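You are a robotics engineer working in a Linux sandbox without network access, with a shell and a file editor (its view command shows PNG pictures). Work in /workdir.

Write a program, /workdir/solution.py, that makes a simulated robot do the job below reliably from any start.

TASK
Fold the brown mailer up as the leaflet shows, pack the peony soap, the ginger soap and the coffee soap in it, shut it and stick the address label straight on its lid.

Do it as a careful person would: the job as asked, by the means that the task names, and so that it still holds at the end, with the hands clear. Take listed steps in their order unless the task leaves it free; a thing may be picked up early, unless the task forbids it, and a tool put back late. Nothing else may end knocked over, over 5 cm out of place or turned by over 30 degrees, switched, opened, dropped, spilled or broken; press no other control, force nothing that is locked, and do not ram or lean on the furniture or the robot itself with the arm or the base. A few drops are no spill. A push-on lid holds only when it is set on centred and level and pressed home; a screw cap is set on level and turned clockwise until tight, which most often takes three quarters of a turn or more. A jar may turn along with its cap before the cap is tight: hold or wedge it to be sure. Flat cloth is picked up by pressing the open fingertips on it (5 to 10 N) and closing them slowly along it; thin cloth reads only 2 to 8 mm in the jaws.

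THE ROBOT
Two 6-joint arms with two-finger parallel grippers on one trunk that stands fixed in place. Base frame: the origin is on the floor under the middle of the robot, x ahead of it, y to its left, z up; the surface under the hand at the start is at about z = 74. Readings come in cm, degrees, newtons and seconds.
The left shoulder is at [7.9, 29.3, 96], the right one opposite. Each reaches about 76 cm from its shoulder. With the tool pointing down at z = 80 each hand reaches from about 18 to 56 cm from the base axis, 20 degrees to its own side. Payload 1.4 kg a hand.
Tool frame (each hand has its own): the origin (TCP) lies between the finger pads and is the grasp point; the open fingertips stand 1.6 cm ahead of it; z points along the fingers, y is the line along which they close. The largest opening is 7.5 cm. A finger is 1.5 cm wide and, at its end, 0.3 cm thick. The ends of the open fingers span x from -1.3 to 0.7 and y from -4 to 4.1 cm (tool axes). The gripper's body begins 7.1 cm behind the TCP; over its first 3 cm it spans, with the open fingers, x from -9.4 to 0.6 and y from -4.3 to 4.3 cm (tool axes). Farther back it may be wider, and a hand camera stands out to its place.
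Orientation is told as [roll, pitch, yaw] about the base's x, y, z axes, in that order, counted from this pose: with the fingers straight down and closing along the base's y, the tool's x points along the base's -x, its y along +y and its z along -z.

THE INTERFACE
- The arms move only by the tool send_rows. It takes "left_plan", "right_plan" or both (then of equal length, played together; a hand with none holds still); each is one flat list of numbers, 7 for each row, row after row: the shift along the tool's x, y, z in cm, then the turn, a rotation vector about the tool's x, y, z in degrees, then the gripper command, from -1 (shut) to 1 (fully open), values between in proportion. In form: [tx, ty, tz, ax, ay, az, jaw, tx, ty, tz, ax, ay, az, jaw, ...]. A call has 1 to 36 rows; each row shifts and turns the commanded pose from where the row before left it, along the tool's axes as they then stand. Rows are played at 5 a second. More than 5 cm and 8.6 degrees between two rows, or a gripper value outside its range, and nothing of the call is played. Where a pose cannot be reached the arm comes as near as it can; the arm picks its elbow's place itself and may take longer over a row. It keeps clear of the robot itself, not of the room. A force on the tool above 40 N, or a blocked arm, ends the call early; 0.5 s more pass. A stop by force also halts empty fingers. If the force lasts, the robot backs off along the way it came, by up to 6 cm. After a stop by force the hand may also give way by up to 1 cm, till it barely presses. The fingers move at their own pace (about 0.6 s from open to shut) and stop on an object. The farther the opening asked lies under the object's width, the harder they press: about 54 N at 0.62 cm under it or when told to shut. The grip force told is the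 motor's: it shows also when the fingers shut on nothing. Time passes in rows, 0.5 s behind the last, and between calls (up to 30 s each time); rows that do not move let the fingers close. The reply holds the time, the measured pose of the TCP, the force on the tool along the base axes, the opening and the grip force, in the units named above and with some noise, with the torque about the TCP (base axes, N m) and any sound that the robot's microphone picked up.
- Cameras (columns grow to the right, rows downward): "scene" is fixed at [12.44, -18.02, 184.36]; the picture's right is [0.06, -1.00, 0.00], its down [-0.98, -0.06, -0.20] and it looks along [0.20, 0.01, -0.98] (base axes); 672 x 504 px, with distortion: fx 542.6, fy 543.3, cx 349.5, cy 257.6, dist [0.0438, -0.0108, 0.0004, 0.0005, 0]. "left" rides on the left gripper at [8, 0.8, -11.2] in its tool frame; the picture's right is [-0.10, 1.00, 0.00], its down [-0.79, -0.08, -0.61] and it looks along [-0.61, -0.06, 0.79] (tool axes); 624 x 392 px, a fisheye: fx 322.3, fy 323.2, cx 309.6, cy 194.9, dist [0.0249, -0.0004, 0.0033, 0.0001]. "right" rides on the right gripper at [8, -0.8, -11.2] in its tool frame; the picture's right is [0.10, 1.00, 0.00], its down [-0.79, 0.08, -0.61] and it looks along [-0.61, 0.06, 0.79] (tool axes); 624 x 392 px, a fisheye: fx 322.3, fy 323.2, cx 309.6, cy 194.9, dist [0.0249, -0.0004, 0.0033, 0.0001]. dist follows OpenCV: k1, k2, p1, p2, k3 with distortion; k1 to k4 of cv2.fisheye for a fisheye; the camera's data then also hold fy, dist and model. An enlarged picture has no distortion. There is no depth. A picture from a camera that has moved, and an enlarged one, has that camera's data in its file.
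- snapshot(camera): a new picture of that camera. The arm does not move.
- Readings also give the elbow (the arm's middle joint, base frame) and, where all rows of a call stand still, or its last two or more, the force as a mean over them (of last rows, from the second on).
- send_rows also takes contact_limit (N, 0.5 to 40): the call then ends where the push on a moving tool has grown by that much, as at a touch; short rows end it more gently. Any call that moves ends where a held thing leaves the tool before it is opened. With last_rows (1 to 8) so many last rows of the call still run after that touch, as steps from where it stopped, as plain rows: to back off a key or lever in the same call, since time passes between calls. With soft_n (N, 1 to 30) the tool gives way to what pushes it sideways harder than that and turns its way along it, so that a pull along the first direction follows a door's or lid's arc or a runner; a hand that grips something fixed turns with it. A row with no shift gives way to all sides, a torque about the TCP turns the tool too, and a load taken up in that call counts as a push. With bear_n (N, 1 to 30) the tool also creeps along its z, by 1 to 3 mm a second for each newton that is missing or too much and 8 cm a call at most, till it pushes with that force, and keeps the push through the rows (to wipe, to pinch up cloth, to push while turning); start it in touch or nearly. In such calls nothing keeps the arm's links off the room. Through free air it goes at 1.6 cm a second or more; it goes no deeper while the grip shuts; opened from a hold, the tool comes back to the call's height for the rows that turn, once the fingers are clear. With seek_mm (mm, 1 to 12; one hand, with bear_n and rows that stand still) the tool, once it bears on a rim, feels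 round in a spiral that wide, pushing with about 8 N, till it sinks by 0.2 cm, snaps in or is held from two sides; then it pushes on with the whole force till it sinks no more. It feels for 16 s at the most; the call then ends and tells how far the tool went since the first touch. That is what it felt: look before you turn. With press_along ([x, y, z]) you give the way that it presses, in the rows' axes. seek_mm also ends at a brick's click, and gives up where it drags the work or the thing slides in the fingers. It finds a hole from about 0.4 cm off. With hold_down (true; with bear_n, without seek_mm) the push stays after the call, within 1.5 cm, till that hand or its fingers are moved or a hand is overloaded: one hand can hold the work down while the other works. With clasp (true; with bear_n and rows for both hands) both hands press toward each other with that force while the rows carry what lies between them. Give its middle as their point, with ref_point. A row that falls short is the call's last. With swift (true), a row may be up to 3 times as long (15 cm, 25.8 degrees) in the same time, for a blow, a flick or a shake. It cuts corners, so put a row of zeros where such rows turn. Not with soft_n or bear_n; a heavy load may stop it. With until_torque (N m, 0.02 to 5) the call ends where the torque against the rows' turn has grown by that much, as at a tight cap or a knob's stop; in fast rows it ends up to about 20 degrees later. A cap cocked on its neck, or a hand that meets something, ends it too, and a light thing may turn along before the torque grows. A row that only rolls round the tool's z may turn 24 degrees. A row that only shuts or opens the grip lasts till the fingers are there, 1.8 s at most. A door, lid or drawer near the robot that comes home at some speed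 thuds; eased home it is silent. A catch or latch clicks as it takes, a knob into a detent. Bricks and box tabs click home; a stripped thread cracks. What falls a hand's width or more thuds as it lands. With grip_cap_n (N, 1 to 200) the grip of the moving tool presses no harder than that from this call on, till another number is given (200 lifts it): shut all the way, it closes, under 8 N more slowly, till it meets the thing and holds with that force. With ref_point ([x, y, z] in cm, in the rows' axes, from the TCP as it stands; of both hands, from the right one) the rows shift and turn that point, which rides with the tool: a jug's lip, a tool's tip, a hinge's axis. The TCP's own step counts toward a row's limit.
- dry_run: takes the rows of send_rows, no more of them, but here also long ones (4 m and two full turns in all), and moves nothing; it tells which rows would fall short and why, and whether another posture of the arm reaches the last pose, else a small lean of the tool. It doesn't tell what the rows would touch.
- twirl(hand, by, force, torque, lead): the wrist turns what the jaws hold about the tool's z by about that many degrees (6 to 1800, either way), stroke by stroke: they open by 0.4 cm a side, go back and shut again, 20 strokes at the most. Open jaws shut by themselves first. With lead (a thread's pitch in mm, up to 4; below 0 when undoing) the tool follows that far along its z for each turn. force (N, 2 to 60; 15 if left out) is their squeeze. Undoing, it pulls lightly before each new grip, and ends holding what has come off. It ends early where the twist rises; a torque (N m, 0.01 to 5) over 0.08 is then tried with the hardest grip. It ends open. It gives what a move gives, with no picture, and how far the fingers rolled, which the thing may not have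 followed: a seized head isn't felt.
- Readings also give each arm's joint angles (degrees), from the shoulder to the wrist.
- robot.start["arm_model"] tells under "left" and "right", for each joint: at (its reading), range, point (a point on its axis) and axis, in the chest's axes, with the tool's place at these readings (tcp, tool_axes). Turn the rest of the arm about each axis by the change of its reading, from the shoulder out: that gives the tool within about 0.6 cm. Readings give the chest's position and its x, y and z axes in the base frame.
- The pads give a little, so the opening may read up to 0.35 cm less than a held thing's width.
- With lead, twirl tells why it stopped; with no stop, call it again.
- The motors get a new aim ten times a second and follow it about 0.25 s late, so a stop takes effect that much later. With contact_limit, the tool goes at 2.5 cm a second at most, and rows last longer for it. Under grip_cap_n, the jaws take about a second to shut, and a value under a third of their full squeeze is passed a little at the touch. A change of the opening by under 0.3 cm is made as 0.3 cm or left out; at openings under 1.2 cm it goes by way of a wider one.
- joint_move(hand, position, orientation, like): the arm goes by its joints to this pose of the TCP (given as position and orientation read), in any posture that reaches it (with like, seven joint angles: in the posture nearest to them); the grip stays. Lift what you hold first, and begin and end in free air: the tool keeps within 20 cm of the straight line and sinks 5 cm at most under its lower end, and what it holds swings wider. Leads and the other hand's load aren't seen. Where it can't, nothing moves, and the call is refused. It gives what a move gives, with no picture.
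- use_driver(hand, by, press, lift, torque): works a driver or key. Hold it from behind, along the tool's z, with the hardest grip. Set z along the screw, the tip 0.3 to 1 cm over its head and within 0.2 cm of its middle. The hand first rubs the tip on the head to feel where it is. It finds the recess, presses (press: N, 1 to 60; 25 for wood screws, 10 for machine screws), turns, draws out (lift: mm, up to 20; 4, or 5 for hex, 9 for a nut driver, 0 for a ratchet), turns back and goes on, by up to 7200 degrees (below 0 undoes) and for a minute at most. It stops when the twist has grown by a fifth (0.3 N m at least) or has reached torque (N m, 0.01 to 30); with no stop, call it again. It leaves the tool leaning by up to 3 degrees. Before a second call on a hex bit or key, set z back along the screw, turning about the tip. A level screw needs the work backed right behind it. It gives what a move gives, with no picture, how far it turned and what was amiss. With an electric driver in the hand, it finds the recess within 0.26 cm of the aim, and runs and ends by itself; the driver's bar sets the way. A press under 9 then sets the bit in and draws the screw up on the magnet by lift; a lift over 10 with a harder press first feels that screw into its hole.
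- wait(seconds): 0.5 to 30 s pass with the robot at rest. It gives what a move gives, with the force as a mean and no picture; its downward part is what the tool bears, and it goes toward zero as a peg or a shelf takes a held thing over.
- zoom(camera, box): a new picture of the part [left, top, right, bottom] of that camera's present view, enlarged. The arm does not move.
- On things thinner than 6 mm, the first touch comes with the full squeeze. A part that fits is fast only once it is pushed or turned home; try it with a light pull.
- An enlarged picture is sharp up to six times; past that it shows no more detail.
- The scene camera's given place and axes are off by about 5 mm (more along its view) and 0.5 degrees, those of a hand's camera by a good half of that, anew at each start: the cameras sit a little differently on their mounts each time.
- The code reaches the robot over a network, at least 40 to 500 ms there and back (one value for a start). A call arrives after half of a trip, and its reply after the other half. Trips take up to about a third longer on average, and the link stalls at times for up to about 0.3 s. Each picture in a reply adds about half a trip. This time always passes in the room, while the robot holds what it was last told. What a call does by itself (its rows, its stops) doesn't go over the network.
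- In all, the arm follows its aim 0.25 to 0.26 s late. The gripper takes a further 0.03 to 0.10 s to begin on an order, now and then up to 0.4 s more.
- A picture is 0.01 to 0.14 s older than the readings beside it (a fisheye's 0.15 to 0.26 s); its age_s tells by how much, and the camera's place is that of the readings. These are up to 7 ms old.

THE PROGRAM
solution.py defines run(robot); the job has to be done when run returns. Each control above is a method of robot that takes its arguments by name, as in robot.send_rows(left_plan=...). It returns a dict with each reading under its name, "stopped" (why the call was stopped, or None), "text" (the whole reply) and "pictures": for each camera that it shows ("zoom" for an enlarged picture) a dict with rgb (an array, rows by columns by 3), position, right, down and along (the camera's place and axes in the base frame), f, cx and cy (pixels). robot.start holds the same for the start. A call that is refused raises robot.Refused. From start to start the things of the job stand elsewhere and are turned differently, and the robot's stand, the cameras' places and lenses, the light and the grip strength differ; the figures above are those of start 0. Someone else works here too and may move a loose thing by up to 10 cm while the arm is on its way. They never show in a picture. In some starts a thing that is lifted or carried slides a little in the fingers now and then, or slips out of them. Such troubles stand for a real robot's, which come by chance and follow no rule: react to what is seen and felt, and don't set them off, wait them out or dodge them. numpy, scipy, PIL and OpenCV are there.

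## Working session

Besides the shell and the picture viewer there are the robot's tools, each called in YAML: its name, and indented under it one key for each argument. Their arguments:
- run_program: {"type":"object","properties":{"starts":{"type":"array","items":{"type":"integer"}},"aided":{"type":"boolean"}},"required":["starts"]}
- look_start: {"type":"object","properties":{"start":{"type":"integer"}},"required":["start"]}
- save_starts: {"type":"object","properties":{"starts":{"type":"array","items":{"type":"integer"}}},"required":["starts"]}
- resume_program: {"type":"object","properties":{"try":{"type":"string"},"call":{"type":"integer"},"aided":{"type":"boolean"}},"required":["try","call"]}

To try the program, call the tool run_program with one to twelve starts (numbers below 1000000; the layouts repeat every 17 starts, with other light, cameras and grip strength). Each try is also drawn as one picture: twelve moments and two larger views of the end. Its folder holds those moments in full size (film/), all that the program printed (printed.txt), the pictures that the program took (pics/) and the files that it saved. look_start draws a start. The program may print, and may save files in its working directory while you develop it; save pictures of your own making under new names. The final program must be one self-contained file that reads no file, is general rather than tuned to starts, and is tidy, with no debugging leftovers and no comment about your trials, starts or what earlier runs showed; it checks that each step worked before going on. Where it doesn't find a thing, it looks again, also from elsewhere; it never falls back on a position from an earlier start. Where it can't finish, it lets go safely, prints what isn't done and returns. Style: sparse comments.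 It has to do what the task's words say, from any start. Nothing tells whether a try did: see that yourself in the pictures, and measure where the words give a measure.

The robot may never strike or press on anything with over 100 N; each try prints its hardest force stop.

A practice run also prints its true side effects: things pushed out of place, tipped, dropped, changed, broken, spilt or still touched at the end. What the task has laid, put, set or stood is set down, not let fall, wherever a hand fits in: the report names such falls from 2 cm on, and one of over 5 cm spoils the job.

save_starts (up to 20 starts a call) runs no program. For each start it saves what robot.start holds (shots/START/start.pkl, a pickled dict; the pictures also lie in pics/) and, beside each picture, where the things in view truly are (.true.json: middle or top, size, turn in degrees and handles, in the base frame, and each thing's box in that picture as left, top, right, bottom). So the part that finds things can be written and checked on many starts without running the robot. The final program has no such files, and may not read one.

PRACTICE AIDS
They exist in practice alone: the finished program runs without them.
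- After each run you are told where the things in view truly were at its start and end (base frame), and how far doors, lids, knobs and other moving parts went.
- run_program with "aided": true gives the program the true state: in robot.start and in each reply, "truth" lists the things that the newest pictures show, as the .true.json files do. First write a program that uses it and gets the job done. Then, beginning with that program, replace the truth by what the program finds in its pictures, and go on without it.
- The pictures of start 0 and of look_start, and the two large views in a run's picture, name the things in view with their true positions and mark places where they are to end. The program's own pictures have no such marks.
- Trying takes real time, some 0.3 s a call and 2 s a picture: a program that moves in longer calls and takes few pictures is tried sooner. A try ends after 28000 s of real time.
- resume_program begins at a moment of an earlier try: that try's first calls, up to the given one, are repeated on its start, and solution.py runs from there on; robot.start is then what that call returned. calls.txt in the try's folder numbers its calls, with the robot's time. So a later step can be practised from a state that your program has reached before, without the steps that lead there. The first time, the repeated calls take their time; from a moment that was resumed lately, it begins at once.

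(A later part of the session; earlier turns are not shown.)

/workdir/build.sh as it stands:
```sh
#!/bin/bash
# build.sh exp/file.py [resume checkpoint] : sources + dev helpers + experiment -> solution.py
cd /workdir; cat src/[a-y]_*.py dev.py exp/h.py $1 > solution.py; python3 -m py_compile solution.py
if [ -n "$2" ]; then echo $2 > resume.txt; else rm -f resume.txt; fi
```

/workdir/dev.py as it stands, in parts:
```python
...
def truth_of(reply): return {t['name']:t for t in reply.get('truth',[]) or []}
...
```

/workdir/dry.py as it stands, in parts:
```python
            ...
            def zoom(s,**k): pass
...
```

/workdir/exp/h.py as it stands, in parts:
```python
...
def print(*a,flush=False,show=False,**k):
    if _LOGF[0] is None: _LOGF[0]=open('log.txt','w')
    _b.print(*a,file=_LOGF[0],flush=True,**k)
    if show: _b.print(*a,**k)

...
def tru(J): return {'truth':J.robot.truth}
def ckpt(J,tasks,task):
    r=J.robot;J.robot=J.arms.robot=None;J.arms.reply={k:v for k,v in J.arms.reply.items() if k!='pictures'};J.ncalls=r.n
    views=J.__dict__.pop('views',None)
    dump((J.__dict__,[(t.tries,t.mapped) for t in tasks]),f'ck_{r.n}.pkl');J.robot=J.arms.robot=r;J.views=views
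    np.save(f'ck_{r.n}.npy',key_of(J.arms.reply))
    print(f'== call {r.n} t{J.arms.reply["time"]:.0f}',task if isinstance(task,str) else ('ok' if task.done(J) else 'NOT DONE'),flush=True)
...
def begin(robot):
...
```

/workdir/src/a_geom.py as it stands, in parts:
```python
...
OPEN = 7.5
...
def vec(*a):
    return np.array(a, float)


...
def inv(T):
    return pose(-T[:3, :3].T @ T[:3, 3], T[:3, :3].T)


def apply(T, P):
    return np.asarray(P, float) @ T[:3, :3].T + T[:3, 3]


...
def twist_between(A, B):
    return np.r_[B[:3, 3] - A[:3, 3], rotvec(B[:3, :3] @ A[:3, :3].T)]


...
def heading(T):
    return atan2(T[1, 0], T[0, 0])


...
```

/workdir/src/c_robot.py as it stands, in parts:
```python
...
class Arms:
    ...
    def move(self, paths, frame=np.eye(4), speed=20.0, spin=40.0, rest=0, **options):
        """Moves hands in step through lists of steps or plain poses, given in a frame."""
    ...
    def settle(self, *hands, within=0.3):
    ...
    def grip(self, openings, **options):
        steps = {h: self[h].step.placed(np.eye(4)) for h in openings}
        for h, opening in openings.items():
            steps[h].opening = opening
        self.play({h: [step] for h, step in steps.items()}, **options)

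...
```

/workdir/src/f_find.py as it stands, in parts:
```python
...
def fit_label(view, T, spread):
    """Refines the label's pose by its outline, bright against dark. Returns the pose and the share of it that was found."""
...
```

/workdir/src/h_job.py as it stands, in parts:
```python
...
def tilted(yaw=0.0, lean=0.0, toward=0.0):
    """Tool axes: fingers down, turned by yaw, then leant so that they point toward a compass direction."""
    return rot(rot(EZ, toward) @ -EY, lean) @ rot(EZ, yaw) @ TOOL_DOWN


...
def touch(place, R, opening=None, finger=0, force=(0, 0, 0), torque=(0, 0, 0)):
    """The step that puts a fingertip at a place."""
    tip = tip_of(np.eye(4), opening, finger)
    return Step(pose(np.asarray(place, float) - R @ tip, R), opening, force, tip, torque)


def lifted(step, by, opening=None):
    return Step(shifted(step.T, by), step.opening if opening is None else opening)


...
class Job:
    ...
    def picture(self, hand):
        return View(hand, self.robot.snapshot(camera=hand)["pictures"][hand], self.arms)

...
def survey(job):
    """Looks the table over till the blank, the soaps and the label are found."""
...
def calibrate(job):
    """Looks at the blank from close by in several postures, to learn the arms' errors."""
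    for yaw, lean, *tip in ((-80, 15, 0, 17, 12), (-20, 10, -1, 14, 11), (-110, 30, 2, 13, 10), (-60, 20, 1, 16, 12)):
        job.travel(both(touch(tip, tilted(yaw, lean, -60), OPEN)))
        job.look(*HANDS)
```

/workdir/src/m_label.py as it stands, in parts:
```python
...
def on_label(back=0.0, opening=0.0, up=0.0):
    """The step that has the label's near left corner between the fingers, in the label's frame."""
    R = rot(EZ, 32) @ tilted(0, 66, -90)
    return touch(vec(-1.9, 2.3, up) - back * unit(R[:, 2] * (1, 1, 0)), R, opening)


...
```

View /tmp/m.png

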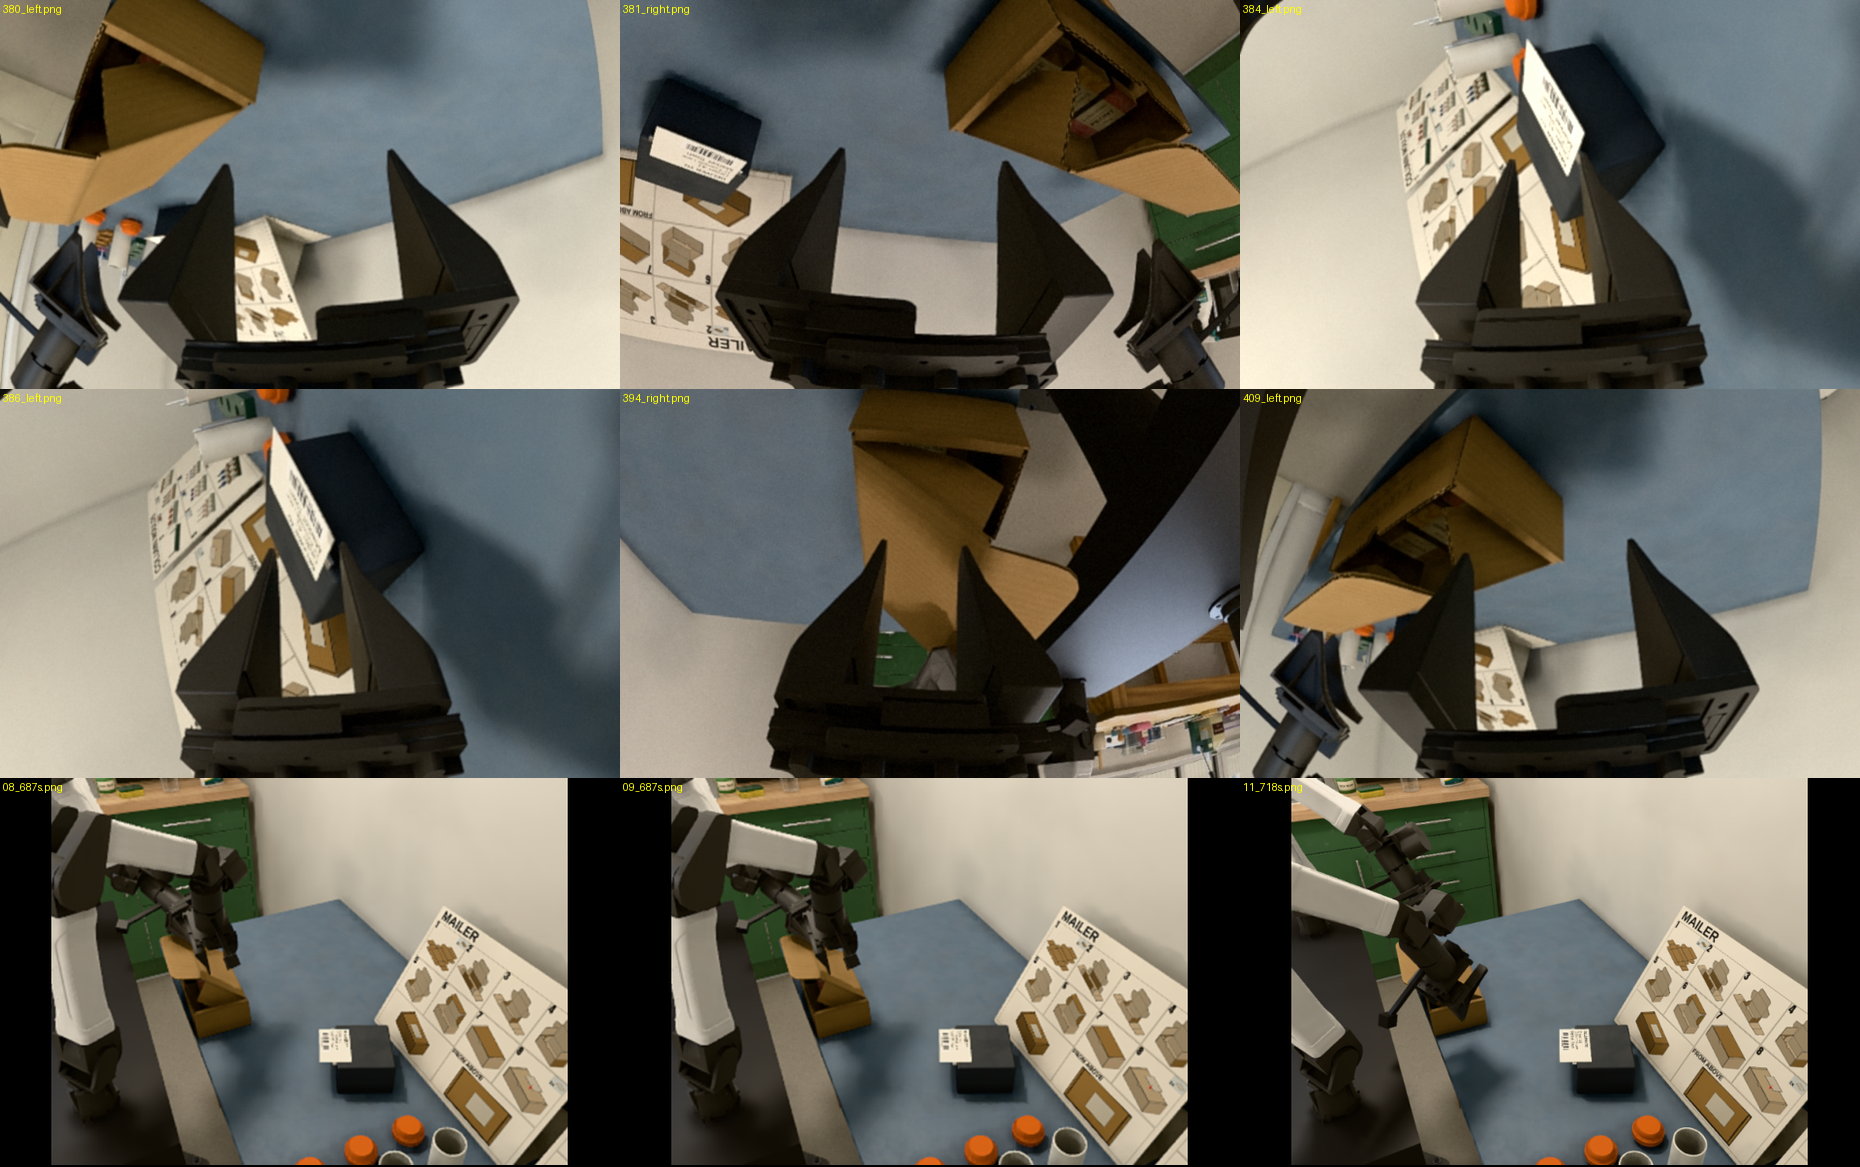

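```bash
cd /workdir; cat src/e_track.py src/f_find.py
```

```text
def signed(image):
    return np.clip(2 * image - 1, -1, 1)


class View:
    """A picture prepared for telling card and other things from the blue table; source is the camera that took it."""

    def __init__(self, source, picture, arms):
        self.source = source
        self.camera = Camera(picture)
        self.given = self.camera.T
        self.q = arms[source].kin.solve(self.given @ inv(arms[source].eye))[0] if source in HANDS else None
        smooth = cv2.GaussianBlur(self.camera.rgb.astype(np.float32), (0, 0), 0.8)
        self.warm = (smooth[..., 0] - smooth[..., 2]) / (smooth.sum(axis=2) + 60)
        self.light = np.log(smooth.sum(axis=2) + 40)
        self.camera.T = arms[source].camera_pose(self.q)[0] if source in HANDS else self.given
        self.mask_robot(arms, 45 if source in HANDS else 200)
        clear = self.hidden == 0
        red = np.log((smooth[..., 0] + 15) / (smooth[..., 2] + 15))
        red -= np.percentile(red[clear], 10)
        self.glare = self.light - np.percentile(self.light[clear & (red < 0.06)], 70)
        self.foreign = signed(np.maximum(red - 0.06, 0.4 * (self.glare - 0.3)) / 0.28)

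    def values(self, image, points):
        """An image's values at points in the room; NaN where they are out of view."""
        uv = self.camera.project(points)
        u, v = np.moveaxis(np.int32(np.clip(uv + 0.5, 0, self.camera.size - 1)), -1, 0)
        return np.where(self.camera.inside(uv) & (self.hidden[v, u] == 0), image[v, u], np.nan)

    def without(self, place, angles):
        """The map of what isn't table, with the mailer left out."""
        image, uv = self.foreign.copy(), np.int32(self.camera.project(apply(place, edge_points(angles, 0.25))))
        for k in range(len(NAMES)):
            cv2.fillPoly(image, [uv[EDGE_PANEL == k]], 0.0)
        return image

    def mask_robot(self, arms, beyond):
        """Marks where the robot is in the picture, as far as it is nearer than beyond."""
        cam = self.camera
        mask = np.zeros(cam.rgb.shape[:2], np.uint8)
        for hand in HANDS:
            arm = arms[hand]
            T = arm.at if hand != self.source else cam.T @ inv(nudged(arm.eye, arm.error[Arm.MOUNT]))
            parts = [apply(T, part) for part in hand_parts(hand, arm.width)]
            if hand == self.source:
                parts = parts[:5]
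            else:
                joints = arm.kin.joints(arm.q)[0]
                cube = box_corners(*[(-3.3, 3.3)] * 3)
                parts += [np.vstack([a + cube, b + cube]) for a, b in zip(joints[1:4], joints[2:5])]
            for part in parts:
                local = apply(inv(cam.T), np.vstack([part, (part[:, None] + part).reshape(-1, 3) / 2]))
                if local[:, 2].min() > -2 and norm(local).min() < beyond:
                    cv2.fillConvexPoly(mask, cv2.convexHull(np.int32(cam.pixels(local))), 1)
        self.hidden = cv2.dilate(mask, np.ones((7, 7), np.uint8))

    def along(self, image, uv, normal, offsets):
        grid = np.float32(uv[:, None] + normal[:, None] * offsets[:, None])
        return cv2.remap(image, grid[..., 0], grid[..., 1], cv2.INTER_LINEAR, borderMode=cv2.BORDER_REPLICATE)


def find_fingertip(rgb, guess):
    """The pixel of a dark fingertip against a bright ground, or None."""
    u, v = np.int32(guess)
    patch = np.float32(rgb[v - 18:v + 26, u - 20:u + 20].max(axis=2))
    patch = cv2.resize(patch, None, fx=4, fy=4, interpolation=cv2.INTER_CUBIC)
    dark, bright = np.percentile(patch[-24:], 15), np.median(patch[:64])
    if bright < 1.8 * dark + 20:
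        return None
    labels = cv2.connectedComponents(np.uint8(patch < (dark + bright) / 2))[1]
    ys, xs = np.nonzero(labels == np.bincount(labels[-16:].ravel(), minlength=2)[1:].argmax() + 1)
    end = ys < ys.min() + 16
    if ys.min() == 0 or np.ptp(xs[end]) > 40:
        return None
    return vec(u - 20, v - 18) + (vec(xs[end].mean(), ys.min()) + 0.5) / 4 - 0.5


def visible_edges(camera, place, angles):
    """The mailer's edges that a camera sees: pixel, normal, slopes of the pixel's offset, and their kind."""
    folded = fold(angles)
    frames = np.array([place @ folded[name] for name in NAMES])
    eye = camera.T[:3, 3]
    R = frames[EDGE_PANEL, :3, :3]
    middle = dot(R, (EDGE_POINT + CARD / 2 * EZ)[:, None]) + frames[EDGE_PANEL, :3, 3]
    outward, up = dot(R, EDGE_NORMAL[:, None]), R[:, :, 2]
    facing = dot(unit(eye - middle), up)
    P = middle + up * np.sign(facing)[:, None] * CARD / 2
    uv = camera.project(P)
    keep = camera.inside(uv, 5) & (np.abs(facing) > 0.12) & ((P - eye) @ camera.T[:3, 2] > 2)
    index = np.flatnonzero(keep)
    t = hits(frames, eye, P[index] - 0.15 * outward[index])
    t[np.arange(len(index)), EDGE_PANEL[index]] = np.inf
    index = index[t.min(axis=1) > 1]
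    P, uv, outward, up = P[index], uv[index], outward[index], up[index]
    tangent = unit(camera.project(P + 0.05 * np.cross(up, outward)) - uv)
    normal = tangent[:, ::-1] * (1, -1)
    normal *= np.sign(dot(normal, camera.project(P + 0.05 * outward) - uv))[:, None]
    push = np.column_stack([dot(camera.project(P + 0.02 * e) - uv, normal) / 0.02 for e in np.eye(3)])
    aside = unit(push)
    against_card = np.isfinite(hits(frames, eye, P + 0.5 * aside).min(axis=1))

    def turning(point, axes):
        return np.radians(np.cross(P - point, push) @ axes.T)

    creases = np.zeros((len(P), len(CREASES)))
    for k, name in enumerate(CREASES):
        F = frames[k + 1]
        creases[:, k] = turning(apply(F, (*PANELS[name][1], CARD / 2)), F[:3, :3] @ PANELS[name][2])
    creases *= CARRIES[EDGE_PANEL[index]]
    slopes = np.hstack([push, turning(place[:3, 3], np.eye(3)), creases, -push, -turning(eye, np.eye(3))])
    across = EDGE_ACROSS[index]
    bend = dot(frames[across, :3, 2], up)
    useful = (across < 0) | (bend < 0.85)
    return uv[useful], normal[useful], slopes[useful], against_card[useful], index[useful]


def edge_strength(view, uv, normal, against_card, reach):
    """How much each offset along the normal looks like the expected edge."""
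    offsets = np.arange(-reach - 1.5, reach + 1.6, 0.5)
    warm, light = (view.along(image, uv, normal, offsets) for image in (view.warm, view.light))
    cooler, darker = warm[:, :-6] - warm[:, 6:], light[:, :-6] - light[:, 6:]
    strength = np.where(against_card[:, None], np.abs(darker) / 0.25, cooler / 0.16)
    strength *= np.clip(warm[:, :-6] / 0.08, 0, 1)
    return offsets[3:-3], strength * (view.along(view.hidden, uv, normal, offsets[3:-3]) == 0)


def support(view, place, angles):
    """How well a picture bears out the edges of a mailer in this place and shape."""
    uv, normal, _, against_card, _ = visible_edges(view.camera, place, angles)
    if not len(uv):
        return 0.0
    offsets, strength = edge_strength(view, uv, normal, against_card, 4)
    found = np.max(np.clip(strength, 0, 1) * np.exp(-0.5 * (offsets / 3.0) ** 2), axis=1)
    return np.sum((found - 0.3) * (view.along(view.hidden, uv, normal, np.zeros(1))[:, 0] == 0))


class Tracker:
    """Kalman filter over the mailer's place and creases and the errors of the arms and cameras."""

    PLACE, ANGLES, OWN = slice(0, 6), slice(6, 22), 22
    BLOCK = {"left": slice(22, 52), "right": slice(52, 82), "scene": slice(82, 88)}

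    def __init__(self, arms):
        self.arms = arms
        self.place = on_table(0, 0, 0)
        self.angles = dict.fromkeys(CREASES, 0.0)
        self.scene_error = np.zeros(6)
        self.cov = np.diag(np.r_[2, 2, 0.01, 0.01, 0.01, 4, [0.1] * 16, Arm.SPREAD, Arm.SPREAD, [0.5] * 3, [0.4] * 3] ** 2)
        self.seen_from = {h: arms[h].q for h in HANDS}
        for hand in HANDS:
            q = arms[hand].kin.solve(pose((38, 12 * SIDE[hand], 82), TOOL_DOWN))[0]
            slopes = np.zeros((3, len(self.cov)))
            slopes[:, self.BLOCK[hand]][:, :24] = arms[hand].model(q, 0.0, True)[1][:3]
            self.measure(slopes, np.zeros(3), 0.45)

    def measure(self, slopes, surprise, sigma):
        gain = self.cov @ slopes.T @ np.linalg.inv(slopes @ self.cov @ slopes.T + sigma ** 2 * np.eye(len(slopes)))
        self.shift(gain @ surprise)
        self.cov -= gain @ slopes @ self.cov

    def shift(self, d):
        self.place = nudged(self.place, d[self.PLACE])
        self.angles = {name: self.angles[name] + x for name, x in zip(CREASES, d[self.ANGLES])}
        self.scene_error += d[self.BLOCK["scene"]]
        for hand in HANDS:
            self.arms[hand].error += d[self.BLOCK[hand]]

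    def forget(self, k, sigma):
        self.cov[k, :] = self.cov[:, k] = 0
        self.cov[k, k] = sigma ** 2

    def expect(self, angles, sigma):
        for name, angle in angles.items():
            self.angles[name] = float(angle)
            self.forget(6 + CREASES.index(name), sigma)

    def may_have_moved(self, far, turn):
        self.cov[[0, 1, 5], [0, 1, 5]] += vec(far, far, turn) ** 2

    def age(self, hand):
        """The part of an arm's error that its model doesn't cover fades as the arm moves on."""
        arm, first = self.arms[hand], self.BLOCK[hand].start
        k = np.arange(first, first + 30)[Arm.PASSING]
        keep = 0.9 * np.exp(-norm(arm.q - self.seen_from[hand]) / 60)
        arm.error[Arm.PASSING] *= keep
        self.cov[k, :] *= keep
        self.cov[:, k] *= keep
        self.cov[k, k] += (1 - keep ** 2) * Arm.SPREAD[Arm.PASSING] ** 2
        self.seen_from[hand] = arm.q

    def fit_mount(self, hand, views):
        """Places the hand's camera by where the open fingertips appear in its pictures."""
        arm, cam = self.arms[hand], views[0].camera
        columns = np.arange(len(self.cov))[self.BLOCK[hand]][Arm.MOUNT]
        for tip in (vec(0.6, 3.98, 1.6), vec(0.6, -3.98, 1.6)):
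            def pixel(change):
                return cam.pixels(apply(inv(nudged(arm.eye, arm.error[Arm.MOUNT] + change)), tip))

            found = [find_fingertip(view.camera.rgb, pixel(0)) for view in views]
            found = [uv for uv in found if uv is not None and norm(uv - pixel(0)) < 17]
            if found:
                slopes = np.zeros((2, len(self.cov)))
                slopes[:, columns] = np.transpose([(pixel(0.01 * e) - pixel(0)) / 0.01 for e in np.eye(6)])
                self.measure(slopes, np.median(found, axis=0) - pixel(0), 0.8)

    def camera_pose(self, view):
        if view.source == "scene":
            return nudged(view.given, self.scene_error), np.eye(6)
        return self.arms[view.source].camera_pose(view.q)

    def fit(self, views, shapes=()):
        """Brings the estimate in line with the pictures, in that one of several shapes which they bear out best.

        Returns for each panel how many of its edge points were found and how many were expected.
        """
        for hand in {view.source for view in views} & set(HANDS):
            self.age(hand)
        G = [np.eye(self.OWN, len(self.cov))]
        poses = []
        for view in views:
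            T, slopes = self.camera_pose(view)
            G.append(np.zeros((6, len(self.cov))))
            G[-1][:, self.BLOCK[view.source]] = slopes
            poses.append(T)
            view.camera.T = T
            view.mask_robot(self.arms, norm(T[:3, 3] - self.place[:3, 3]) + 12)
        G = np.vstack(G)
        if shapes:
            self.expect(shapes[0], 3)
            doubtful = np.any([CARRIES[:, CREASES.index(name)] for name in shapes[0]], axis=0)
            y = self.align(views, poses, G @ self.cov @ G.T + 1e-4 * np.eye(len(G)), doubtful)[0]
            place = nudged(self.place, y[self.PLACE])
            angles = {name: self.angles[name] + x for name, x in zip(CREASES, y[self.ANGLES])}
            self.scores = [sum(support(view, place, {**angles, **shape}) for view in views) for shape in shapes]
            self.expect(shapes[np.argmax(self.scores)], 3)
        prior = G @ self.cov @ G.T + 1e-4 * np.eye(len(G))
        y, info, found = self.align(views, poses, prior)
        gain = self.cov @ G.T @ np.linalg.inv(prior)
        self.shift(gain @ y)
        targets = [nudged(T, d) for T, d in zip(poses, y[self.OWN:].reshape(-1, 6))]
        left = [twist_between(self.camera_pose(view)[0], T) for view, T in zip(views, targets)]
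        self.shift(gain @ np.concatenate([np.zeros(self.OWN), *left]))
        self.cov -= gain @ (prior - np.linalg.inv(info)) @ gain.T
        self.cov = (self.cov + self.cov.T) / 2
        for view in views:
            view.camera.T = self.camera_pose(view)[0]
        return found

    def align(self, views, poses, prior, ignored=np.zeros(len(NAMES), bool)):
        y, stiff = np.zeros(len(prior)), np.linalg.inv(prior)
        for trust in (1, 0.8, 0.6, 0.4, 0.25, 0.12, 0.05, 0, 0):
            place = nudged(self.place, y[self.PLACE])
            angles = {name: self.angles[name] + x for name, x in zip(CREASES, y[self.ANGLES])}
            rows = []
            for k, (view, T) in enumerate(zip(views, poses)):
                own = slice(self.OWN + 6 * k, self.OWN + 6 * k + 6)
                view.camera.T = nudged(T, y[own])
                uv, normal, slopes, against_card, index = visible_edges(view.camera, place, angles)
                if not len(uv):
                    continue
                J = np.zeros((len(uv), len(y)))
                J[:, :self.OWN], J[:, own] = slopes[:, :self.OWN], slopes[:, self.OWN:]
                spread = np.minimum(trust * np.sqrt(dot(J @ prior, J)), 22) + 1.3
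                offsets, strength = edge_strength(view, uv, normal, against_card, np.ceil(2.2 * spread.max()))
                peaks = strength * (strength >= ndimage.maximum_filter1d(strength, 3, axis=1))
                score = np.minimum(peaks, 1.2) * np.exp(-0.35 * (offsets / spread[:, None]) ** 2)
                best = np.argmax(score * (np.abs(offsets) < 2.2 * spread[:, None]), axis=1)
                n = np.arange(len(uv))
                a, b, c = (strength[n, np.clip(best + i, 0, len(offsets) - 1)] for i in (-1, 0, 1))
                d = offsets[best] + 0.25 * np.clip((c - a) / np.maximum(2 * b - a - c, 1e-6), -1, 1)
                weight = np.clip((peaks[n, best] - 0.2) / 0.6, 0, 1) * (np.abs(d) < 2.2 * spread)
                free = (view.along(view.hidden, uv, normal, np.zeros(1))[:, 0] == 0) & ~ignored[EDGE_PANEL[index]]
                rows.append((J[free], d[free], weight[free], spread[free], index[free]))
                view.last = uv[free], normal[free], d[free], weight[free]
            if not rows:
                return 0 * y, stiff, {}
            J, d, weight, spread, index = (np.concatenate(part) for part in zip(*rows))
            step = np.zeros(len(y))
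            for _ in range(6):
                w = weight / (1 + ((d - J @ step) / (0.6 * spread)) ** 2) / (spread + 0.5) ** 2
                info = stiff + J.T @ (J * w[:, None])
                step = np.linalg.solve(info, J.T @ (w * d) - stiff @ y)
            y += step
        good = (weight > 0.2) & (np.abs(d - J @ step) < 1.5)
        panel = EDGE_PANEL[index]
        return y, info, {name: (int(good[panel == k].sum()), int(np.sum(panel == k))) for k, name in enumerate(NAMES)}


SOAP = vec(7.6, 4.6, 2.0)
LABEL, LABEL_Z = vec(6.0, 9.0), 7.6


def shares(view, image, where, *groups):
    """For each spot and each group of a thing's points, the sum of an image's values there over the group's size."""
    cuts = np.cumsum([len(group) for group in groups])[:-1]
    out = []
    for part in np.array_split(where, len(where) // 2000 + 1):
        values = np.nan_to_num(view.values(image, laid_at(part, np.vstack(groups))))
        out.append([v.mean(axis=1) for v in np.split(values, cuts, axis=1)])
    return np.hstack(out)


def border(size, offset, z, count=5):
    """Points along the four sides of a rectangle, offset outward."""
    a, b, n = sides_of(box_corners((-1, 1), (-1, 1), (0,))[[0, 1, 3, 2], :2] * size[:2] / 2)
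    points = a[:, None] + (b - a)[:, None] * (np.arange(count)[:, None] + 0.5) / count + offset * n[:, None]
    return np.dstack([points, np.full((4, count), z)])


def mailer_scores(views, place, angles, where):
    """How well the pictures show card inside the mailer's outline and none outside, for each spot."""
    frames = np.array(list(fold(angles).values()))
    inner, outer = edge_points(angles, -1.3), edge_points(angles, 1.5)
    score = 0
    for view in views:
        eye = apply(inv(place), view.camera.T[:3, 3])
        rim = np.flatnonzero(np.isinf(hits(frames, eye, outer).min(axis=1)))[::3]
        if len(rim):
            card = signed(np.minimum(view.warm - 0.09, 0.45 - view.warm) / 0.08)
            inside, outside = shares(view, card, where, inner[rim], outer[rim])
            score = score + (inside - outside) / 2
    return score


def find_blank(views):
    """Where the flat blank lies, and how well the pictures bear that out."""
    where = spots((24, 62, 2.5), (-20, 32, 2.5), (-180, 174, 6))
    for far, step, turn in ((2, 1, 6), (1, 0.5, 2), (0, 1, 0)):
        scores = mailer_scores(views, on_table(40, 0, 0), {}, where)
        where = spots_round(where[np.argmax(scores)], far, step, turn, 2 * step)
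    return where[0], scores.max()


def fit_soap(view, image, spot):
    """Refines a soap's spot by its silhouette. Returns the spot and how well it fits."""
    for far, turn in ((1.5, 15), (0.6, 6), (0.24, 2.4)):
        eye = apply(inv(on_table(*spot)), view.camera.T[:3, 3])
        corners = box_corners(*[(-x / 2, x / 2) for x in SOAP[:2]], (0, SOAP[2]))
        shadow = eye + (corners - eye) * eye[2] / (eye[2] - corners[:, 2:])
        a, b, n = sides_of(cv2.convexHull(np.float32(shadow[:, :2]))[:, 0])
        rim = [(p + s * unit(q - p), m) for p, q, m in zip(a, b, n) for s in np.arange(0.3, norm(q - p), 0.6)]
        points, normals = np.pad(np.swapaxes(rim, 0, 1), ((0, 0), (0, 0), (0, 1)))
        where = spots_round(spot, far, far / 3, turn, turn / 3)
        groups = [np.vstack([points + s * x * normals for x in (0.15, 0.3, 0.3 + far / 2)]) for s in (-1, 1)]
        inside, outside = shares(view, image, where, *groups)
        spot = where[np.argmax(inside - outside)]
    return spot, np.max(inside - outside) / 2


def soap_kind(view, spot):
    """Tells the soaps apart by the colour of their ends against that of the paper band."""
    ends, band = (laid_at(spot, box_corners(x, (-1.6, -0.8, 0, 0.8, 1.6), (SOAP[2],)))
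                  for x in ((-3.3, -2.8, 2.8, 3.3), (-1.4, -0.7, 0, 0.7, 1.4)))
    ends, band = (np.array([view.values(c + 10.0, points) for c in np.moveaxis(view.camera.rgb, -1, 0)]) for points in (ends, band))
    if min(np.isfinite(ends[0]).sum(), np.isfinite(band[0]).sum()) < 8:
        return None
    red, green, blue = np.log(np.nanmedian(ends, axis=1) / np.nanpercentile(band, 70, axis=1))
    if red < -0.42:
        return "coffee" if blue < red - 0.15 else None
    if blue < green - 0.18:
        return "ginger"
    return "peony" if green < min(red, blue) - 0.03 and green < -0.08 else None


def find_soaps(view, image, where):
    """For each soap that a picture shows at one of the given spots: how well it fits, and its spot."""
    top = box_corners((-3.1, -1.6, 0, 1.6, 3.1), (-1.6, 0, 1.6), (SOAP[2],))
    inside, *sides = shares(view, image, where, top, *border(SOAP, 1.8, SOAP[2] / 2))
    scores, found = np.minimum(inside, 0.3 * inside - 0.7 * np.mean(sides, axis=0)), {}
    for _ in range(6):
        if scores.max() < 0.4:
            break
        spot, fit = fit_soap(view, image, where[np.argmax(scores)])
        scores[norm(where[:, :2] - where[np.argmax(scores), :2]) < 4] = 0
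        kind = soap_kind(view, spot)
        if kind and fit > found.get(kind, (0.45,))[0]:
            found[kind] = fit, spot
    return found


def find_label(view, where):
    """The likeliest spot of the label, white with the dark feeder behind it, and how well it fits."""
    white, dark = signed((view.glare + 0.25) / 0.7), signed(np.minimum(-view.glare / 0.4, (0.13 - view.warm) / 0.08))
    behind = box_corners((5, 7, 9), (-3.5, 0, 3.5), (LABEL_Z,))
    inside, outside = border(LABEL, -0.7, LABEL_Z, 7), border(LABEL, 1.0, LABEL_Z)
    for step in (0.5, 0.25, 0.1):
        parts = shares(view, white, where, *inside, *outside)
        scores = np.sort(parts[:4] - parts[4:], axis=0)[:3].mean(axis=0) / 2
        scores = np.minimum(scores, 0.2 + shares(view, dark, where, behind)[0])
        best = where[np.argmax(scores)]
        where = spots_round(best, 2 * step, step, 16 * step, 8 * step)
    return best, scores.max()


def fit_label(view, T, spread):
    """Refines the label's pose by its outline, bright against dark. Returns the pose and the share of it that was found."""
    a, b, n = sides_of(box_corners((-1, 1), (-1, 1), (0,))[[0, 1, 3, 2], :2] * LABEL / 2)
    points = np.column_stack([np.concatenate([a + s * (b - a) for s in np.linspace(0.06, 0.94, 16)]), np.zeros(64)])
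    along, outward = (np.column_stack([np.tile(v, (16, 1)), np.zeros(64)]) for v in (unit(b - a), n))
    y = np.zeros(6)

    def pixels(y, offset=0):
        return view.camera.project(apply(nudged(T, y), points + offset))

    for reach in (22, 14, 8, 4, 3):
        uv = pixels(y)
        normal = unit(pixels(y, 0.05 * along) - uv)[:, ::-1] * (1, -1)
        normal *= np.sign(dot(normal, pixels(y, 0.05 * outward) - uv))[:, None]
        offsets = np.arange(-reach - 8, reach + 8.1, 0.5)
        light = np.exp(view.along(view.light, uv, normal, offsets))
        beyond = ndimage.maximum_filter1d(light, 12, axis=1)[:, 25:-7]
        step = (light[:, 13:-19] - np.maximum(light[:, 19:-13], beyond)) / np.percentile(light, 90)
        d = offsets[16:-16][np.argmax(step + 0.5 * (light[:, 13:-19] - light[:, 19:-13]) / np.percentile(light, 90), axis=1)]
        free = view.camera.inside(uv, 4) & (view.along(view.hidden, uv, normal, offsets[::8]).max(axis=1) == 0)
        seen = free & (step.max(axis=1) > 0.12)
        found = uv + d[:, None] * normal

        def misfit(y):
            return np.r_[dot(pixels(y) - found, normal)[seen], y / spread]

        fit = optimize.least_squares(misfit, y, loss="cauchy", f_scale=max(1.0, reach / 5))
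        y = fit.x
    return nudged(T, y), np.sum(np.abs(fit.fun[:-6]) < 1.2) / len(points)
```

```bash
cd /workdir && grep -E "^(slot|soap|bands)" runs/074_start1/printed.txt | cut -c1-150; cat > exp/e45.py <<'E'
def tl(J,tag):
    t=truth_of(tru(J)).get('address label')
    if t: print(tag,'true',t['centre'],t['yaw'],t.get('tilt'),'est',J.label[:3,3].round(1),round(heading(J.label)-90,1),'tip in label',apply(inv(J.label)@J.arms['left'].at,(.3,0,1.6)).round(1),'w',J.arms['left'].width,flush=True)
def zoomed(J,name,cam='left',box=(190,20,430,250)):
    cv2.imwrite(name+'.png',J.robot.zoom(camera=cam,box=list(box))['pictures']['zoom']['rgb'][...,::-1])
def run(robot):
    job,tasks,name=begin(robot)
    survey(job);calibrate(job);ckpt(job,tasks,'cal')
    job.arms.move({"right": touch((34, -52, 100), tilted(20, 30, 0), OPEN)})
    job.arms.move({"left": [lifted(on_label(11, 3), vec(3, 10, 10)), on_label(6, 3, 4)]}, job.label, rest=3)
    for step, spread in ((on_label(3, 3, 1.4), vec(2, 2, 0.5, 1.5, 1.5, 8)), (on_label(0, 3), vec(1, 1, 0.5, 1.5, 1.5, 3))):
        T, share = fit_label(job.picture("left"), job.label, spread)
        print('label',twist_between(job.label, T),share)
        job.label = T;tl(job,'seen')
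        job.arms.move({"left": step}, job.label, speed=7, rest=2)
        job.arms.settle("left")
    zoomed(job,'a');tl(job,'at')
    job.arms.grip({"left": 0});zoomed(job,'b');tl(job,'gripped')
    job.arms.move({"left": [on_label(0, 0, 1), on_label(0.3, 0, 2.5)]}, job.label, speed=4);zoomed(job,'c');tl(job,'up')
    job.arms.move({"left": [on_label(1, 0, 5)]}, job.label, speed=4)
    job.arms.move({"left": on_label(1, 0, 9)}, job.label, speed=8,rest=2);zoomed(job,'d');tl(job,'away');ckpt(job,tasks,'label')
E
./build.sh exp/e45.py
```

```text
soap l[-7.6 28.8 0.6] e[-0.1 0.1 -0. ][ 0. -0. 0.] x[-0. -0. 0.] w4.6 g27 M[0.4 0.2] -1  
soap l[-9. 28.2 0.5] e[-0. 0.1 -0.1][-0. -0. -0.] x[-0. -0. 1.] w4.5 g26 M[0.3 0.3] -1  
soap l[10.2 25.1 0.2] e[0. 0. 0.][ 0. -0. 0.] x[-0. -0. 0.] w5.2 M[0.2 0.2] -1  
slot l[1.5 5.8 1.3] e[-0.1 0.2 0.3][-0. 0. 0.] x[ 2. -0. -2.] w4.6 g25 M[0.2 0.2] -1  
bands 17 M[0.1 0.2] -1  
soap l[ 3.1 32.7 0.6] e[0.1 0. 0. ][ 0. -0. 0.] x[ 1. 0. -2.] w4.6 g27 M[0.1 0.2] -1  
slot l[0.8 0.1 1.1] e[-0. 0.1 0.4][0. 1. 1.] x[ 3. -1. -5.] w4.6 g26 M[0.1 0.2] -1  
bands 29 M[0.1 0.2] -1  
soap l[23.4 28.7 0.2] e[-0.1 -0.3 -0.4][-1. 0. -0.] x[ 1. -0. -1.] w4.6 g27 M[0.1 0.2] -1  
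slot l[ 1.5 -5.6 3.4] e[-0.1 0. 0.4][-0. -0. 0.] x[ 2. -2. -4.] w4.5 g27 M[0.1 0.2] -1  |left hand out of reach, approached as far as the arm can: row
bands 47 M[0.1 0.2] -1  
```

run_program:
  starts: [1,3,6,7]
  aided: true

```text
start 1: the program ran to its end; ended at 52 s after 40 calls; force stops 0; side effects: none; picture: runs/084_start1/film.png
truly, at the start (base frame, cm): brown mailer middle [46.1, -0.1, 74.1], turned -91.0 degrees; peony soap middle [30.3, 29.5, 75.0], turned -85.0 degrees; brown mailer inside top [46.5, -0.2, 74.3], turned -91.0 degrees; ginger soap middle [38.9, 29.1, 75.0], turned -59.0 degrees; coffee soap middle [65.8, 25.4, 75.0], turned 155.0 degrees; address label middle [48.2, -31.2, 81.6], turned -115.0 degrees; brown mailer left front ear middle [37.0, 13.1, 74.1], turned to -0.0 degrees (shut 90.0, open 0.0); brown mailer left inner wall middle [46.3, 21.5, 74.1], turned to 0.0 degrees (shut 90.0, open 0.0); brown mailer left wall top middle [46.2, 17.8, 74.1], turned to 0.0 degrees (shut 90.0, open 0.0); brown mailer front wall middle [36.8, -0.1, 74.1], turned to 0.0 degrees (shut 90.0, open 0.0); brown mailer right front ear middle [36.8, -13.2, 74.1], turned to -0.0 degrees (shut 90.0, open 0.0); brown mailer left outer wall middle [46.2, 14.1, 74.1], turned to -0.0 degrees (shut 90.0, open 0.0); brown mailer right outer wall middle [45.9, -14.4, 74.1], turned to -0.0 degrees (shut 90.0, open 0.0); brown mailer right wall top middle [45.9, -18.1, 74.1], turned to 0.0 degrees (shut 90.0, open 0.0); brown mailer left back ear middle [55.4, 12.9, 74.1], turned to 0.0 degrees (shut 90.0, open 0.0); brown mailer right inner wall middle [45.9, -21.8, 74.1], turned to 0.0 degrees (shut 90.0, open 0.0)
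truly, at the end (base frame, cm): brown mailer middle [46.1, -0.1, 74.1], turned -91.0 degrees; peony soap middle [30.3, 29.5, 75.0], turned -85.0 degrees; brown mailer inside top [46.5, -0.2, 74.3], turned -91.0 degrees; ginger soap middle [38.9, 29.1, 75.0], turned -59.0 degrees; coffee soap middle [65.8, 25.4, 75.0], turned 155.0 degrees; address label middle [48.2, -31.2, 81.5], turned -115.0 degrees; label feeder middle [53.0, -33.4, 77.7], turned -115.0 degrees; brown mailer right inner wall middle [45.9, -21.8, 74.1], turned to 0.0 degrees (shut 90.0, open 0.0); brown mailer right wall top middle [45.9, -18.1, 74.1], turned to 0.0 degrees (shut 90.0, open 0.0); brown mailer right outer wall middle [45.9, -14.4, 74.1], turned to -0.0 degrees (shut 90.0, open 0.0); brown mailer right back ear middle [55.1, -13.4, 74.1], turned to 0.0 degrees (shut 90.0, open 0.0); mould pipe middle [34.0, -60.0, 79.5], turned 0.0 degrees; brown mailer right front ear middle [36.8, -13.2, 74.1], turned to -0.0 degrees (shut 90.0, open 0.0); mould pipe middle [43.5, -60.0, 79.5], turned 0.0 degrees; foot bung middle [34.0, -50.5, 75.7], turned -90.0 degrees; foot bung middle [43.5, -50.5, 75.7], turned -90.0 degrees
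truly, parts that move: brown mailer left front ear turns from 90 (shut) to 0 (open) degrees: -0 at the start, -0 to -0 on the way, -0 at the end; brown mailer left inner wall turns from 90 (shut) to 0 (open) degrees: 0 at the start, 0 to 0 on the way, 0 at the end; brown mailer left wall top turns from 90 (shut) to 0 (open) degrees: 0 at the start, 0 to 0 on the way, 0 at the end; brown mailer front wall turns from 90 (shut) to 0 (open) degrees: 0 at the start, 0 to 0 on the way, 0 at the end; brown mailer right front ear turns from 90 (shut) to 0 (open) degrees: -0 at the start, -0 to -0 on the way, -0 at the end; brown mailer left outer wall turns from 90 (shut) to 0 (open) degrees: -0 at the start, -0 to -0 on the way, -0 at the end; brown mailer right outer wall turns from 90 (shut) to 0 (open) degrees: -0 at the start, -0 to -0 on the way, -0 at the end; brown mailer right wall top turns from 90 (shut) to 0 (open) degrees: 0 at the start, 0 to 0 on the way, 0 at the end

start 3: the program ran to its end; ended at 60 s after 45 calls; force stops 0; side effects: parcel label is still touched; picture: runs/084_start3/film.png
truly, at the start (base frame, cm): brown mailer middle [41.8, 7.2, 74.1], turned -102.0 degrees; peony soap middle [40.3, 41.7, 75.0], turned -148.0 degrees; brown mailer inside top [42.2, 7.1, 74.3], turned -102.0 degrees; ginger soap middle [63.7, 36.7, 75.0], turned 29.0 degrees; coffee soap middle [35.3, 30.9, 75.0], turned -54.0 degrees; address label middle [38.8, -25.7, 81.6], turned -98.0 degrees; brown mailer right front ear middle [30.1, -3.8, 74.1], turned to -0.0 degrees (shut 90.0, open 0.0); brown mailer left front ear middle [35.6, 21.9, 74.1], turned to -0.0 degrees (shut 90.0, open 0.0); brown mailer right outer wall middle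 [38.9, -6.8, 74.1], turned to -0.0 degrees (shut 90.0, open 0.0); brown mailer right wall top middle [38.1, -10.4, 74.1], turned to 0.0 degrees (shut 90.0, open 0.0); brown mailer front wall middle [32.8, 9.1, 74.1], turned to 0.0 degrees (shut 90.0, open 0.0); brown mailer right inner wall middle [37.3, -14.0, 74.1], turned to 0.0 degrees (shut 90.0, open 0.0); brown mailer left wall top middle [45.6, 24.7, 74.1], turned to 0.0 degrees (shut 90.0, open 0.0); brown mailer left outer wall middle [44.8, 21.1, 74.1], turned to -0.0 degrees (shut 90.0, open 0.0); brown mailer left inner wall middle [46.4, 28.3, 74.1], turned to 0.0 degrees (shut 90.0, open 0.0); brown mailer right back ear middle [48.1, -7.6, 74.1], turned to 0.0 degrees (shut 90.0, open 0.0)
truly, at the end (base frame, cm): brown mailer middle [41.8, 7.2, 74.1], turned -102.0 degrees; peony soap middle [40.3, 41.7, 75.0], turned -148.0 degrees; brown mailer inside top [42.2, 7.1, 74.3], turned -102.0 degrees; ginger soap middle [63.7, 36.7, 75.0], turned 29.0 degrees; coffee soap middle [35.3, 30.9, 75.0], turned -54.0 degrees; address label middle [38.4, -24.5, 89.5], turned -100.0 degrees; label feeder middle [44.0, -26.5, 77.7], turned -98.0 degrees; brown mailer right inner wall middle [37.3, -14.0, 74.1], turned to 0.0 degrees (shut 90.0, open 0.0); brown mailer right wall top middle [38.1, -10.4, 74.1], turned to 0.0 degrees (shut 90.0, open 0.0); brown mailer right outer wall middle [38.9, -6.8, 74.1], turned to -0.0 degrees (shut 90.0, open 0.0); mould pipe middle [39.0, -50.0, 79.5], turned 0.0 degrees; brown mailer right front ear middle [30.1, -3.8, 74.1], turned to -0.0 degrees (shut 90.0, open 0.0); brown mailer right back ear middle [48.1, -7.6, 74.1], turned to 0.0 degrees (shut 90.0, open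 0.0); foot bung middle [39.0, -40.5, 75.7], turned -90.0 degrees; mould pipe middle [48.5, -50.0, 79.5], turned 0.0 degrees; foot bung middle [48.5, -40.5, 75.7], turned -90.0 degrees
truly, parts that move: brown mailer right front ear turns from 90 (shut) to 0 (open) degrees: -0 at the start, -0 to -0 on the way, -0 at the end; brown mailer left front ear turns from 90 (shut) to 0 (open) degrees: -0 at the start, -0 to -0 on the way, -0 at the end; brown mailer right outer wall turns from 90 (shut) to 0 (open) degrees: -0 at the start, -0 to -0 on the way, -0 at the end; brown mailer right wall top turns from 90 (shut) to 0 (open) degrees: 0 at the start, 0 to 0 on the way, 0 at the end; brown mailer front wall turns from 90 (shut) to 0 (open) degrees: 0 at the start, 0 to 0 on the way, 0 at the end; brown mailer right inner wall turns from 90 (shut) to 0 (open) degrees: 0 at the start, 0 to 0 on the way, 0 at the end; brown mailer left wall top turns from 90 (shut) to 0 (open) degrees: 0 at the start, 0 to 0 on the way, 0 at the end; brown mailer left outer wall turns from 90 (shut) to 0 (open) degrees: -0 at the start, -0 to -0 on the way, -0 at the end

start 6: the program ran to its end; ended at 50 s after 36 calls; force stops 0; side effects: parcel label is still touched; picture: runs/084_start6/film.png
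truly, at the start (base frame, cm): brown mailer middle [44.6, 1.8, 74.1], turned -101.0 degrees; peony soap middle [36.8, 26.9, 75.0], turned -116.0 degrees; brown mailer inside top [45.0, 1.8, 74.3], turned -101.0 degrees; ginger soap middle [47.1, 33.7, 75.0], turned -72.0 degrees; coffee soap middle [57.7, 28.0, 75.0], turned -156.0 degrees; address label middle [44.0, -31.9, 81.6], turned -94.0 degrees; brown mailer left front ear middle [38.1, 16.5, 74.1], turned to -0.0 degrees (shut 90.0, open 0.0); brown mailer right front ear middle [33.1, -9.3, 74.1], turned to -0.0 degrees (shut 90.0, open 0.0); brown mailer left inner wall middle [48.7, 23.1, 74.1], turned to 0.0 degrees (shut 90.0, open 0.0); brown mailer left wall top middle [48.0, 19.5, 74.1], turned to 0.0 degrees (shut 90.0, open 0.0); brown mailer left outer wall middle [47.3, 15.8, 74.1], turned to -0.0 degrees (shut 90.0, open 0.0); brown mailer front wall middle [35.5, 3.6, 74.1], turned to 0.0 degrees (shut 90.0, open 0.0); brown mailer right outer wall middle [41.9, -12.1, 74.1], turned to -0.0 degrees (shut 90.0, open 0.0); brown mailer right wall top middle [41.2, -15.8, 74.1], turned to 0.0 degrees (shut 90.0, open 0.0); brown mailer right inner wall middle [40.5, -19.4, 74.1], turned to 0.0 degrees (shut 90.0, open 0.0); brown mailer left back ear middle [56.1, 13.0, 74.1], turned to 0.0 degrees (shut 90.0, open 0.0)
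truly, at the end (base frame, cm): brown mailer middle [44.6, 1.8, 74.1], turned -101.0 degrees; peony soap middle [36.8, 26.9, 75.0], turned -116.0 degrees; brown mailer inside top [45.0, 1.8, 74.3], turned -101.0 degrees; ginger soap middle [47.1, 33.7, 75.0], turned -72.0 degrees; coffee soap middle [57.7, 28.0, 75.0], turned -156.0 degrees; address label middle [43.3, -30.6, 89.1], turned -96.0 degrees; label feeder middle [49.3, -32.3, 77.7], turned -94.0 degrees; brown mailer right inner wall middle [40.5, -19.4, 74.1], turned to 0.0 degrees (shut 90.0, open 0.0); brown mailer right wall top middle [41.2, -15.8, 74.1], turned to 0.0 degrees (shut 90.0, open 0.0); brown mailer right outer wall middle [41.9, -12.1, 74.1], turned to -0.0 degrees (shut 90.0, open 0.0); mould pipe middle [39.0, -55.0, 79.5], turned 0.0 degrees; foot bung middle [39.0, -45.5, 75.7], turned -90.0 degrees; brown mailer right back ear middle [51.1, -12.8, 74.1], turned to 0.0 degrees (shut 90.0, open 0.0); foot bung middle [48.5, -45.5, 75.7], turned -90.0 degrees; brown mailer right front ear middle [33.1, -9.3, 74.1], turned to -0.0 degrees (shut 90.0, open 0.0); mould pipe middle [48.5, -55.0, 79.5], turned 0.0 degrees
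truly, parts that move: brown mailer left front ear turns from 90 (shut) to 0 (open) degrees: -0 at the start, -0 to -0 on the way, -0 at the end; brown mailer right front ear turns from 90 (shut) to 0 (open) degrees: -0 at the start, -0 to -0 on the way, -0 at the end; brown mailer left inner wall turns from 90 (shut) to 0 (open) degrees: 0 at the start, 0 to 0 on the way, 0 at the end; brown mailer left wall top turns from 90 (shut) to 0 (open) degrees: 0 at the start, 0 to 0 on the way, 0 at the end; brown mailer left outer wall turns from 90 (shut) to 0 (open) degrees: -0 at the start, -0 to -0 on the way, -0 at the end; brown mailer front wall turns from 90 (shut) to 0 (open) degrees: 0 at the start, 0 to 0 on the way, 0 at the end; brown mailer right outer wall turns from 90 (shut) to 0 (open) degrees: -0 at the start, -0 to -0 on the way, -0 at the end; brown mailer right wall top turns from 90 (shut) to 0 (open) degrees: 0 at the start, 0 to 0 on the way, 0 at the end

start 7: the program ran to its end; ended at 64 s after 36 calls; force stops 0; side effects: parcel label is still touched; picture: runs/084_start7/film.png
truly, at the start (base frame, cm): brown mailer middle [41.6, 1.4, 74.1], turned -86.0 degrees; peony soap middle [32.1, 31.6, 75.0], turned -152.0 degrees; brown mailer inside top [42.0, 1.4, 74.3], turned -86.0 degrees; ginger soap middle [64.1, 34.7, 75.0], turned 90.0 degrees; coffee soap middle [45.1, 31.7, 75.0], turned -13.0 degrees; address label middle [32.9, -31.5, 81.6], turned -106.0 degrees; foot bung middle [34.0, -45.5, 75.7], turned -90.0 degrees; label feeder middle [38.0, -32.9, 77.7], turned -106.0 degrees; mould pipe middle [34.0, -55.0, 79.5], turned 0.0 degrees; brown mailer left inner wall middle [40.0, 23.0, 74.1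], turned to 0.0 degrees (shut 90.0, open 0.0); brown mailer left wall top middle [40.2, 19.3, 74.1], turned to 0.0 degrees (shut 90.0, open 0.0); foot bung middle [43.5, -45.5, 75.7], turned -90.0 degrees; mould pipe middle [43.5, -55.0, 79.5], turned 0.0 degrees; brown mailer left front ear middle [31.5, 13.8, 74.1], turned to -0.0 degrees (shut 90.0, open 0.0); brown mailer left outer wall middle [40.5, 15.6, 74.1], turned to -0.0 degrees (shut 90.0, open 0.0); brown mailer left back ear middle [49.7, 15.2, 74.1], turned to 0.0 degrees (shut 90.0, open 0.0)
truly, at the end (base frame, cm): brown mailer middle [41.6, 1.4, 74.1], turned -86.0 degrees; peony soap middle [32.1, 31.6, 75.0], turned -152.0 degrees; brown mailer inside top [42.0, 1.4, 74.3], turned -86.0 degrees; ginger soap middle [64.1, 34.7, 75.0], turned 90.0 degrees; coffee soap middle [45.1, 31.7, 75.0], turned -13.0 degrees; address label middle [32.6, -30.1, 89.2], turned -108.0 degrees; label feeder middle [38.0, -32.9, 77.7], turned -106.0 degrees; brown mailer right inner wall middle [43.2, -20.2, 74.1], turned to 0.0 degrees (shut 90.0, open 0.0); mould pipe middle [34.0, -55.0, 79.5], turned 0.0 degrees; brown mailer right front ear middle [33.4, -12.4, 74.1], turned to -0.0 degrees (shut 90.0, open 0.0); brown mailer right wall top middle [42.9, -16.5, 74.1], turned to 0.0 degrees (shut 90.0, open 0.0); mould pipe middle [43.5, -55.0, 79.5], turned 0.0 degrees; brown mailer right outer wall middle [42.6, -12.8, 74.1], turned to -0.0 degrees (shut 90.0, open 0.0); foot bung middle [34.0, -45.5, 75.7], turned -90.0 degrees; foot bung middle [43.5, -45.5, 75.7], turned -90.0 degrees; mould pipe middle [53.0, -55.0, 79.5], turned 0.0 degrees
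truly, parts that move: brown mailer left inner wall turns from 90 (shut) to 0 (open) degrees: 0 at the start, 0 to 0 on the way, 0 at the end; brown mailer left wall top turns from 90 (shut) to 0 (open) degrees: 0 at the start, 0 to 0 on the way, 0 at the end; brown mailer left front ear turns from 90 (shut) to 0 (open) degrees: -0 at the start, -0 to -0 on the way, -0 at the end; brown mailer left outer wall turns from 90 (shut) to 0 (open) degrees: -0 at the start, -0 to -0 on the way, -0 at the end; brown mailer left back ear turns from 90 (shut) to 0 (open) degrees: 0 at the start, 0 to 0 on the way, 0 at the end; brown mailer right front ear turns from 90 (shut) to 0 (open) degrees: -0 at the start, -0 to -0 on the way, -0 at the end; brown mailer right wall top turns from 90 (shut) to 0 (open) degrees: 0 at the start, 0 to 0 on the way, 0 at the end; brown mailer right inner wall turns from 90 (shut) to 0 (open) degrees: 0 at the start, 0 to 0 on the way, 0 at the end
```

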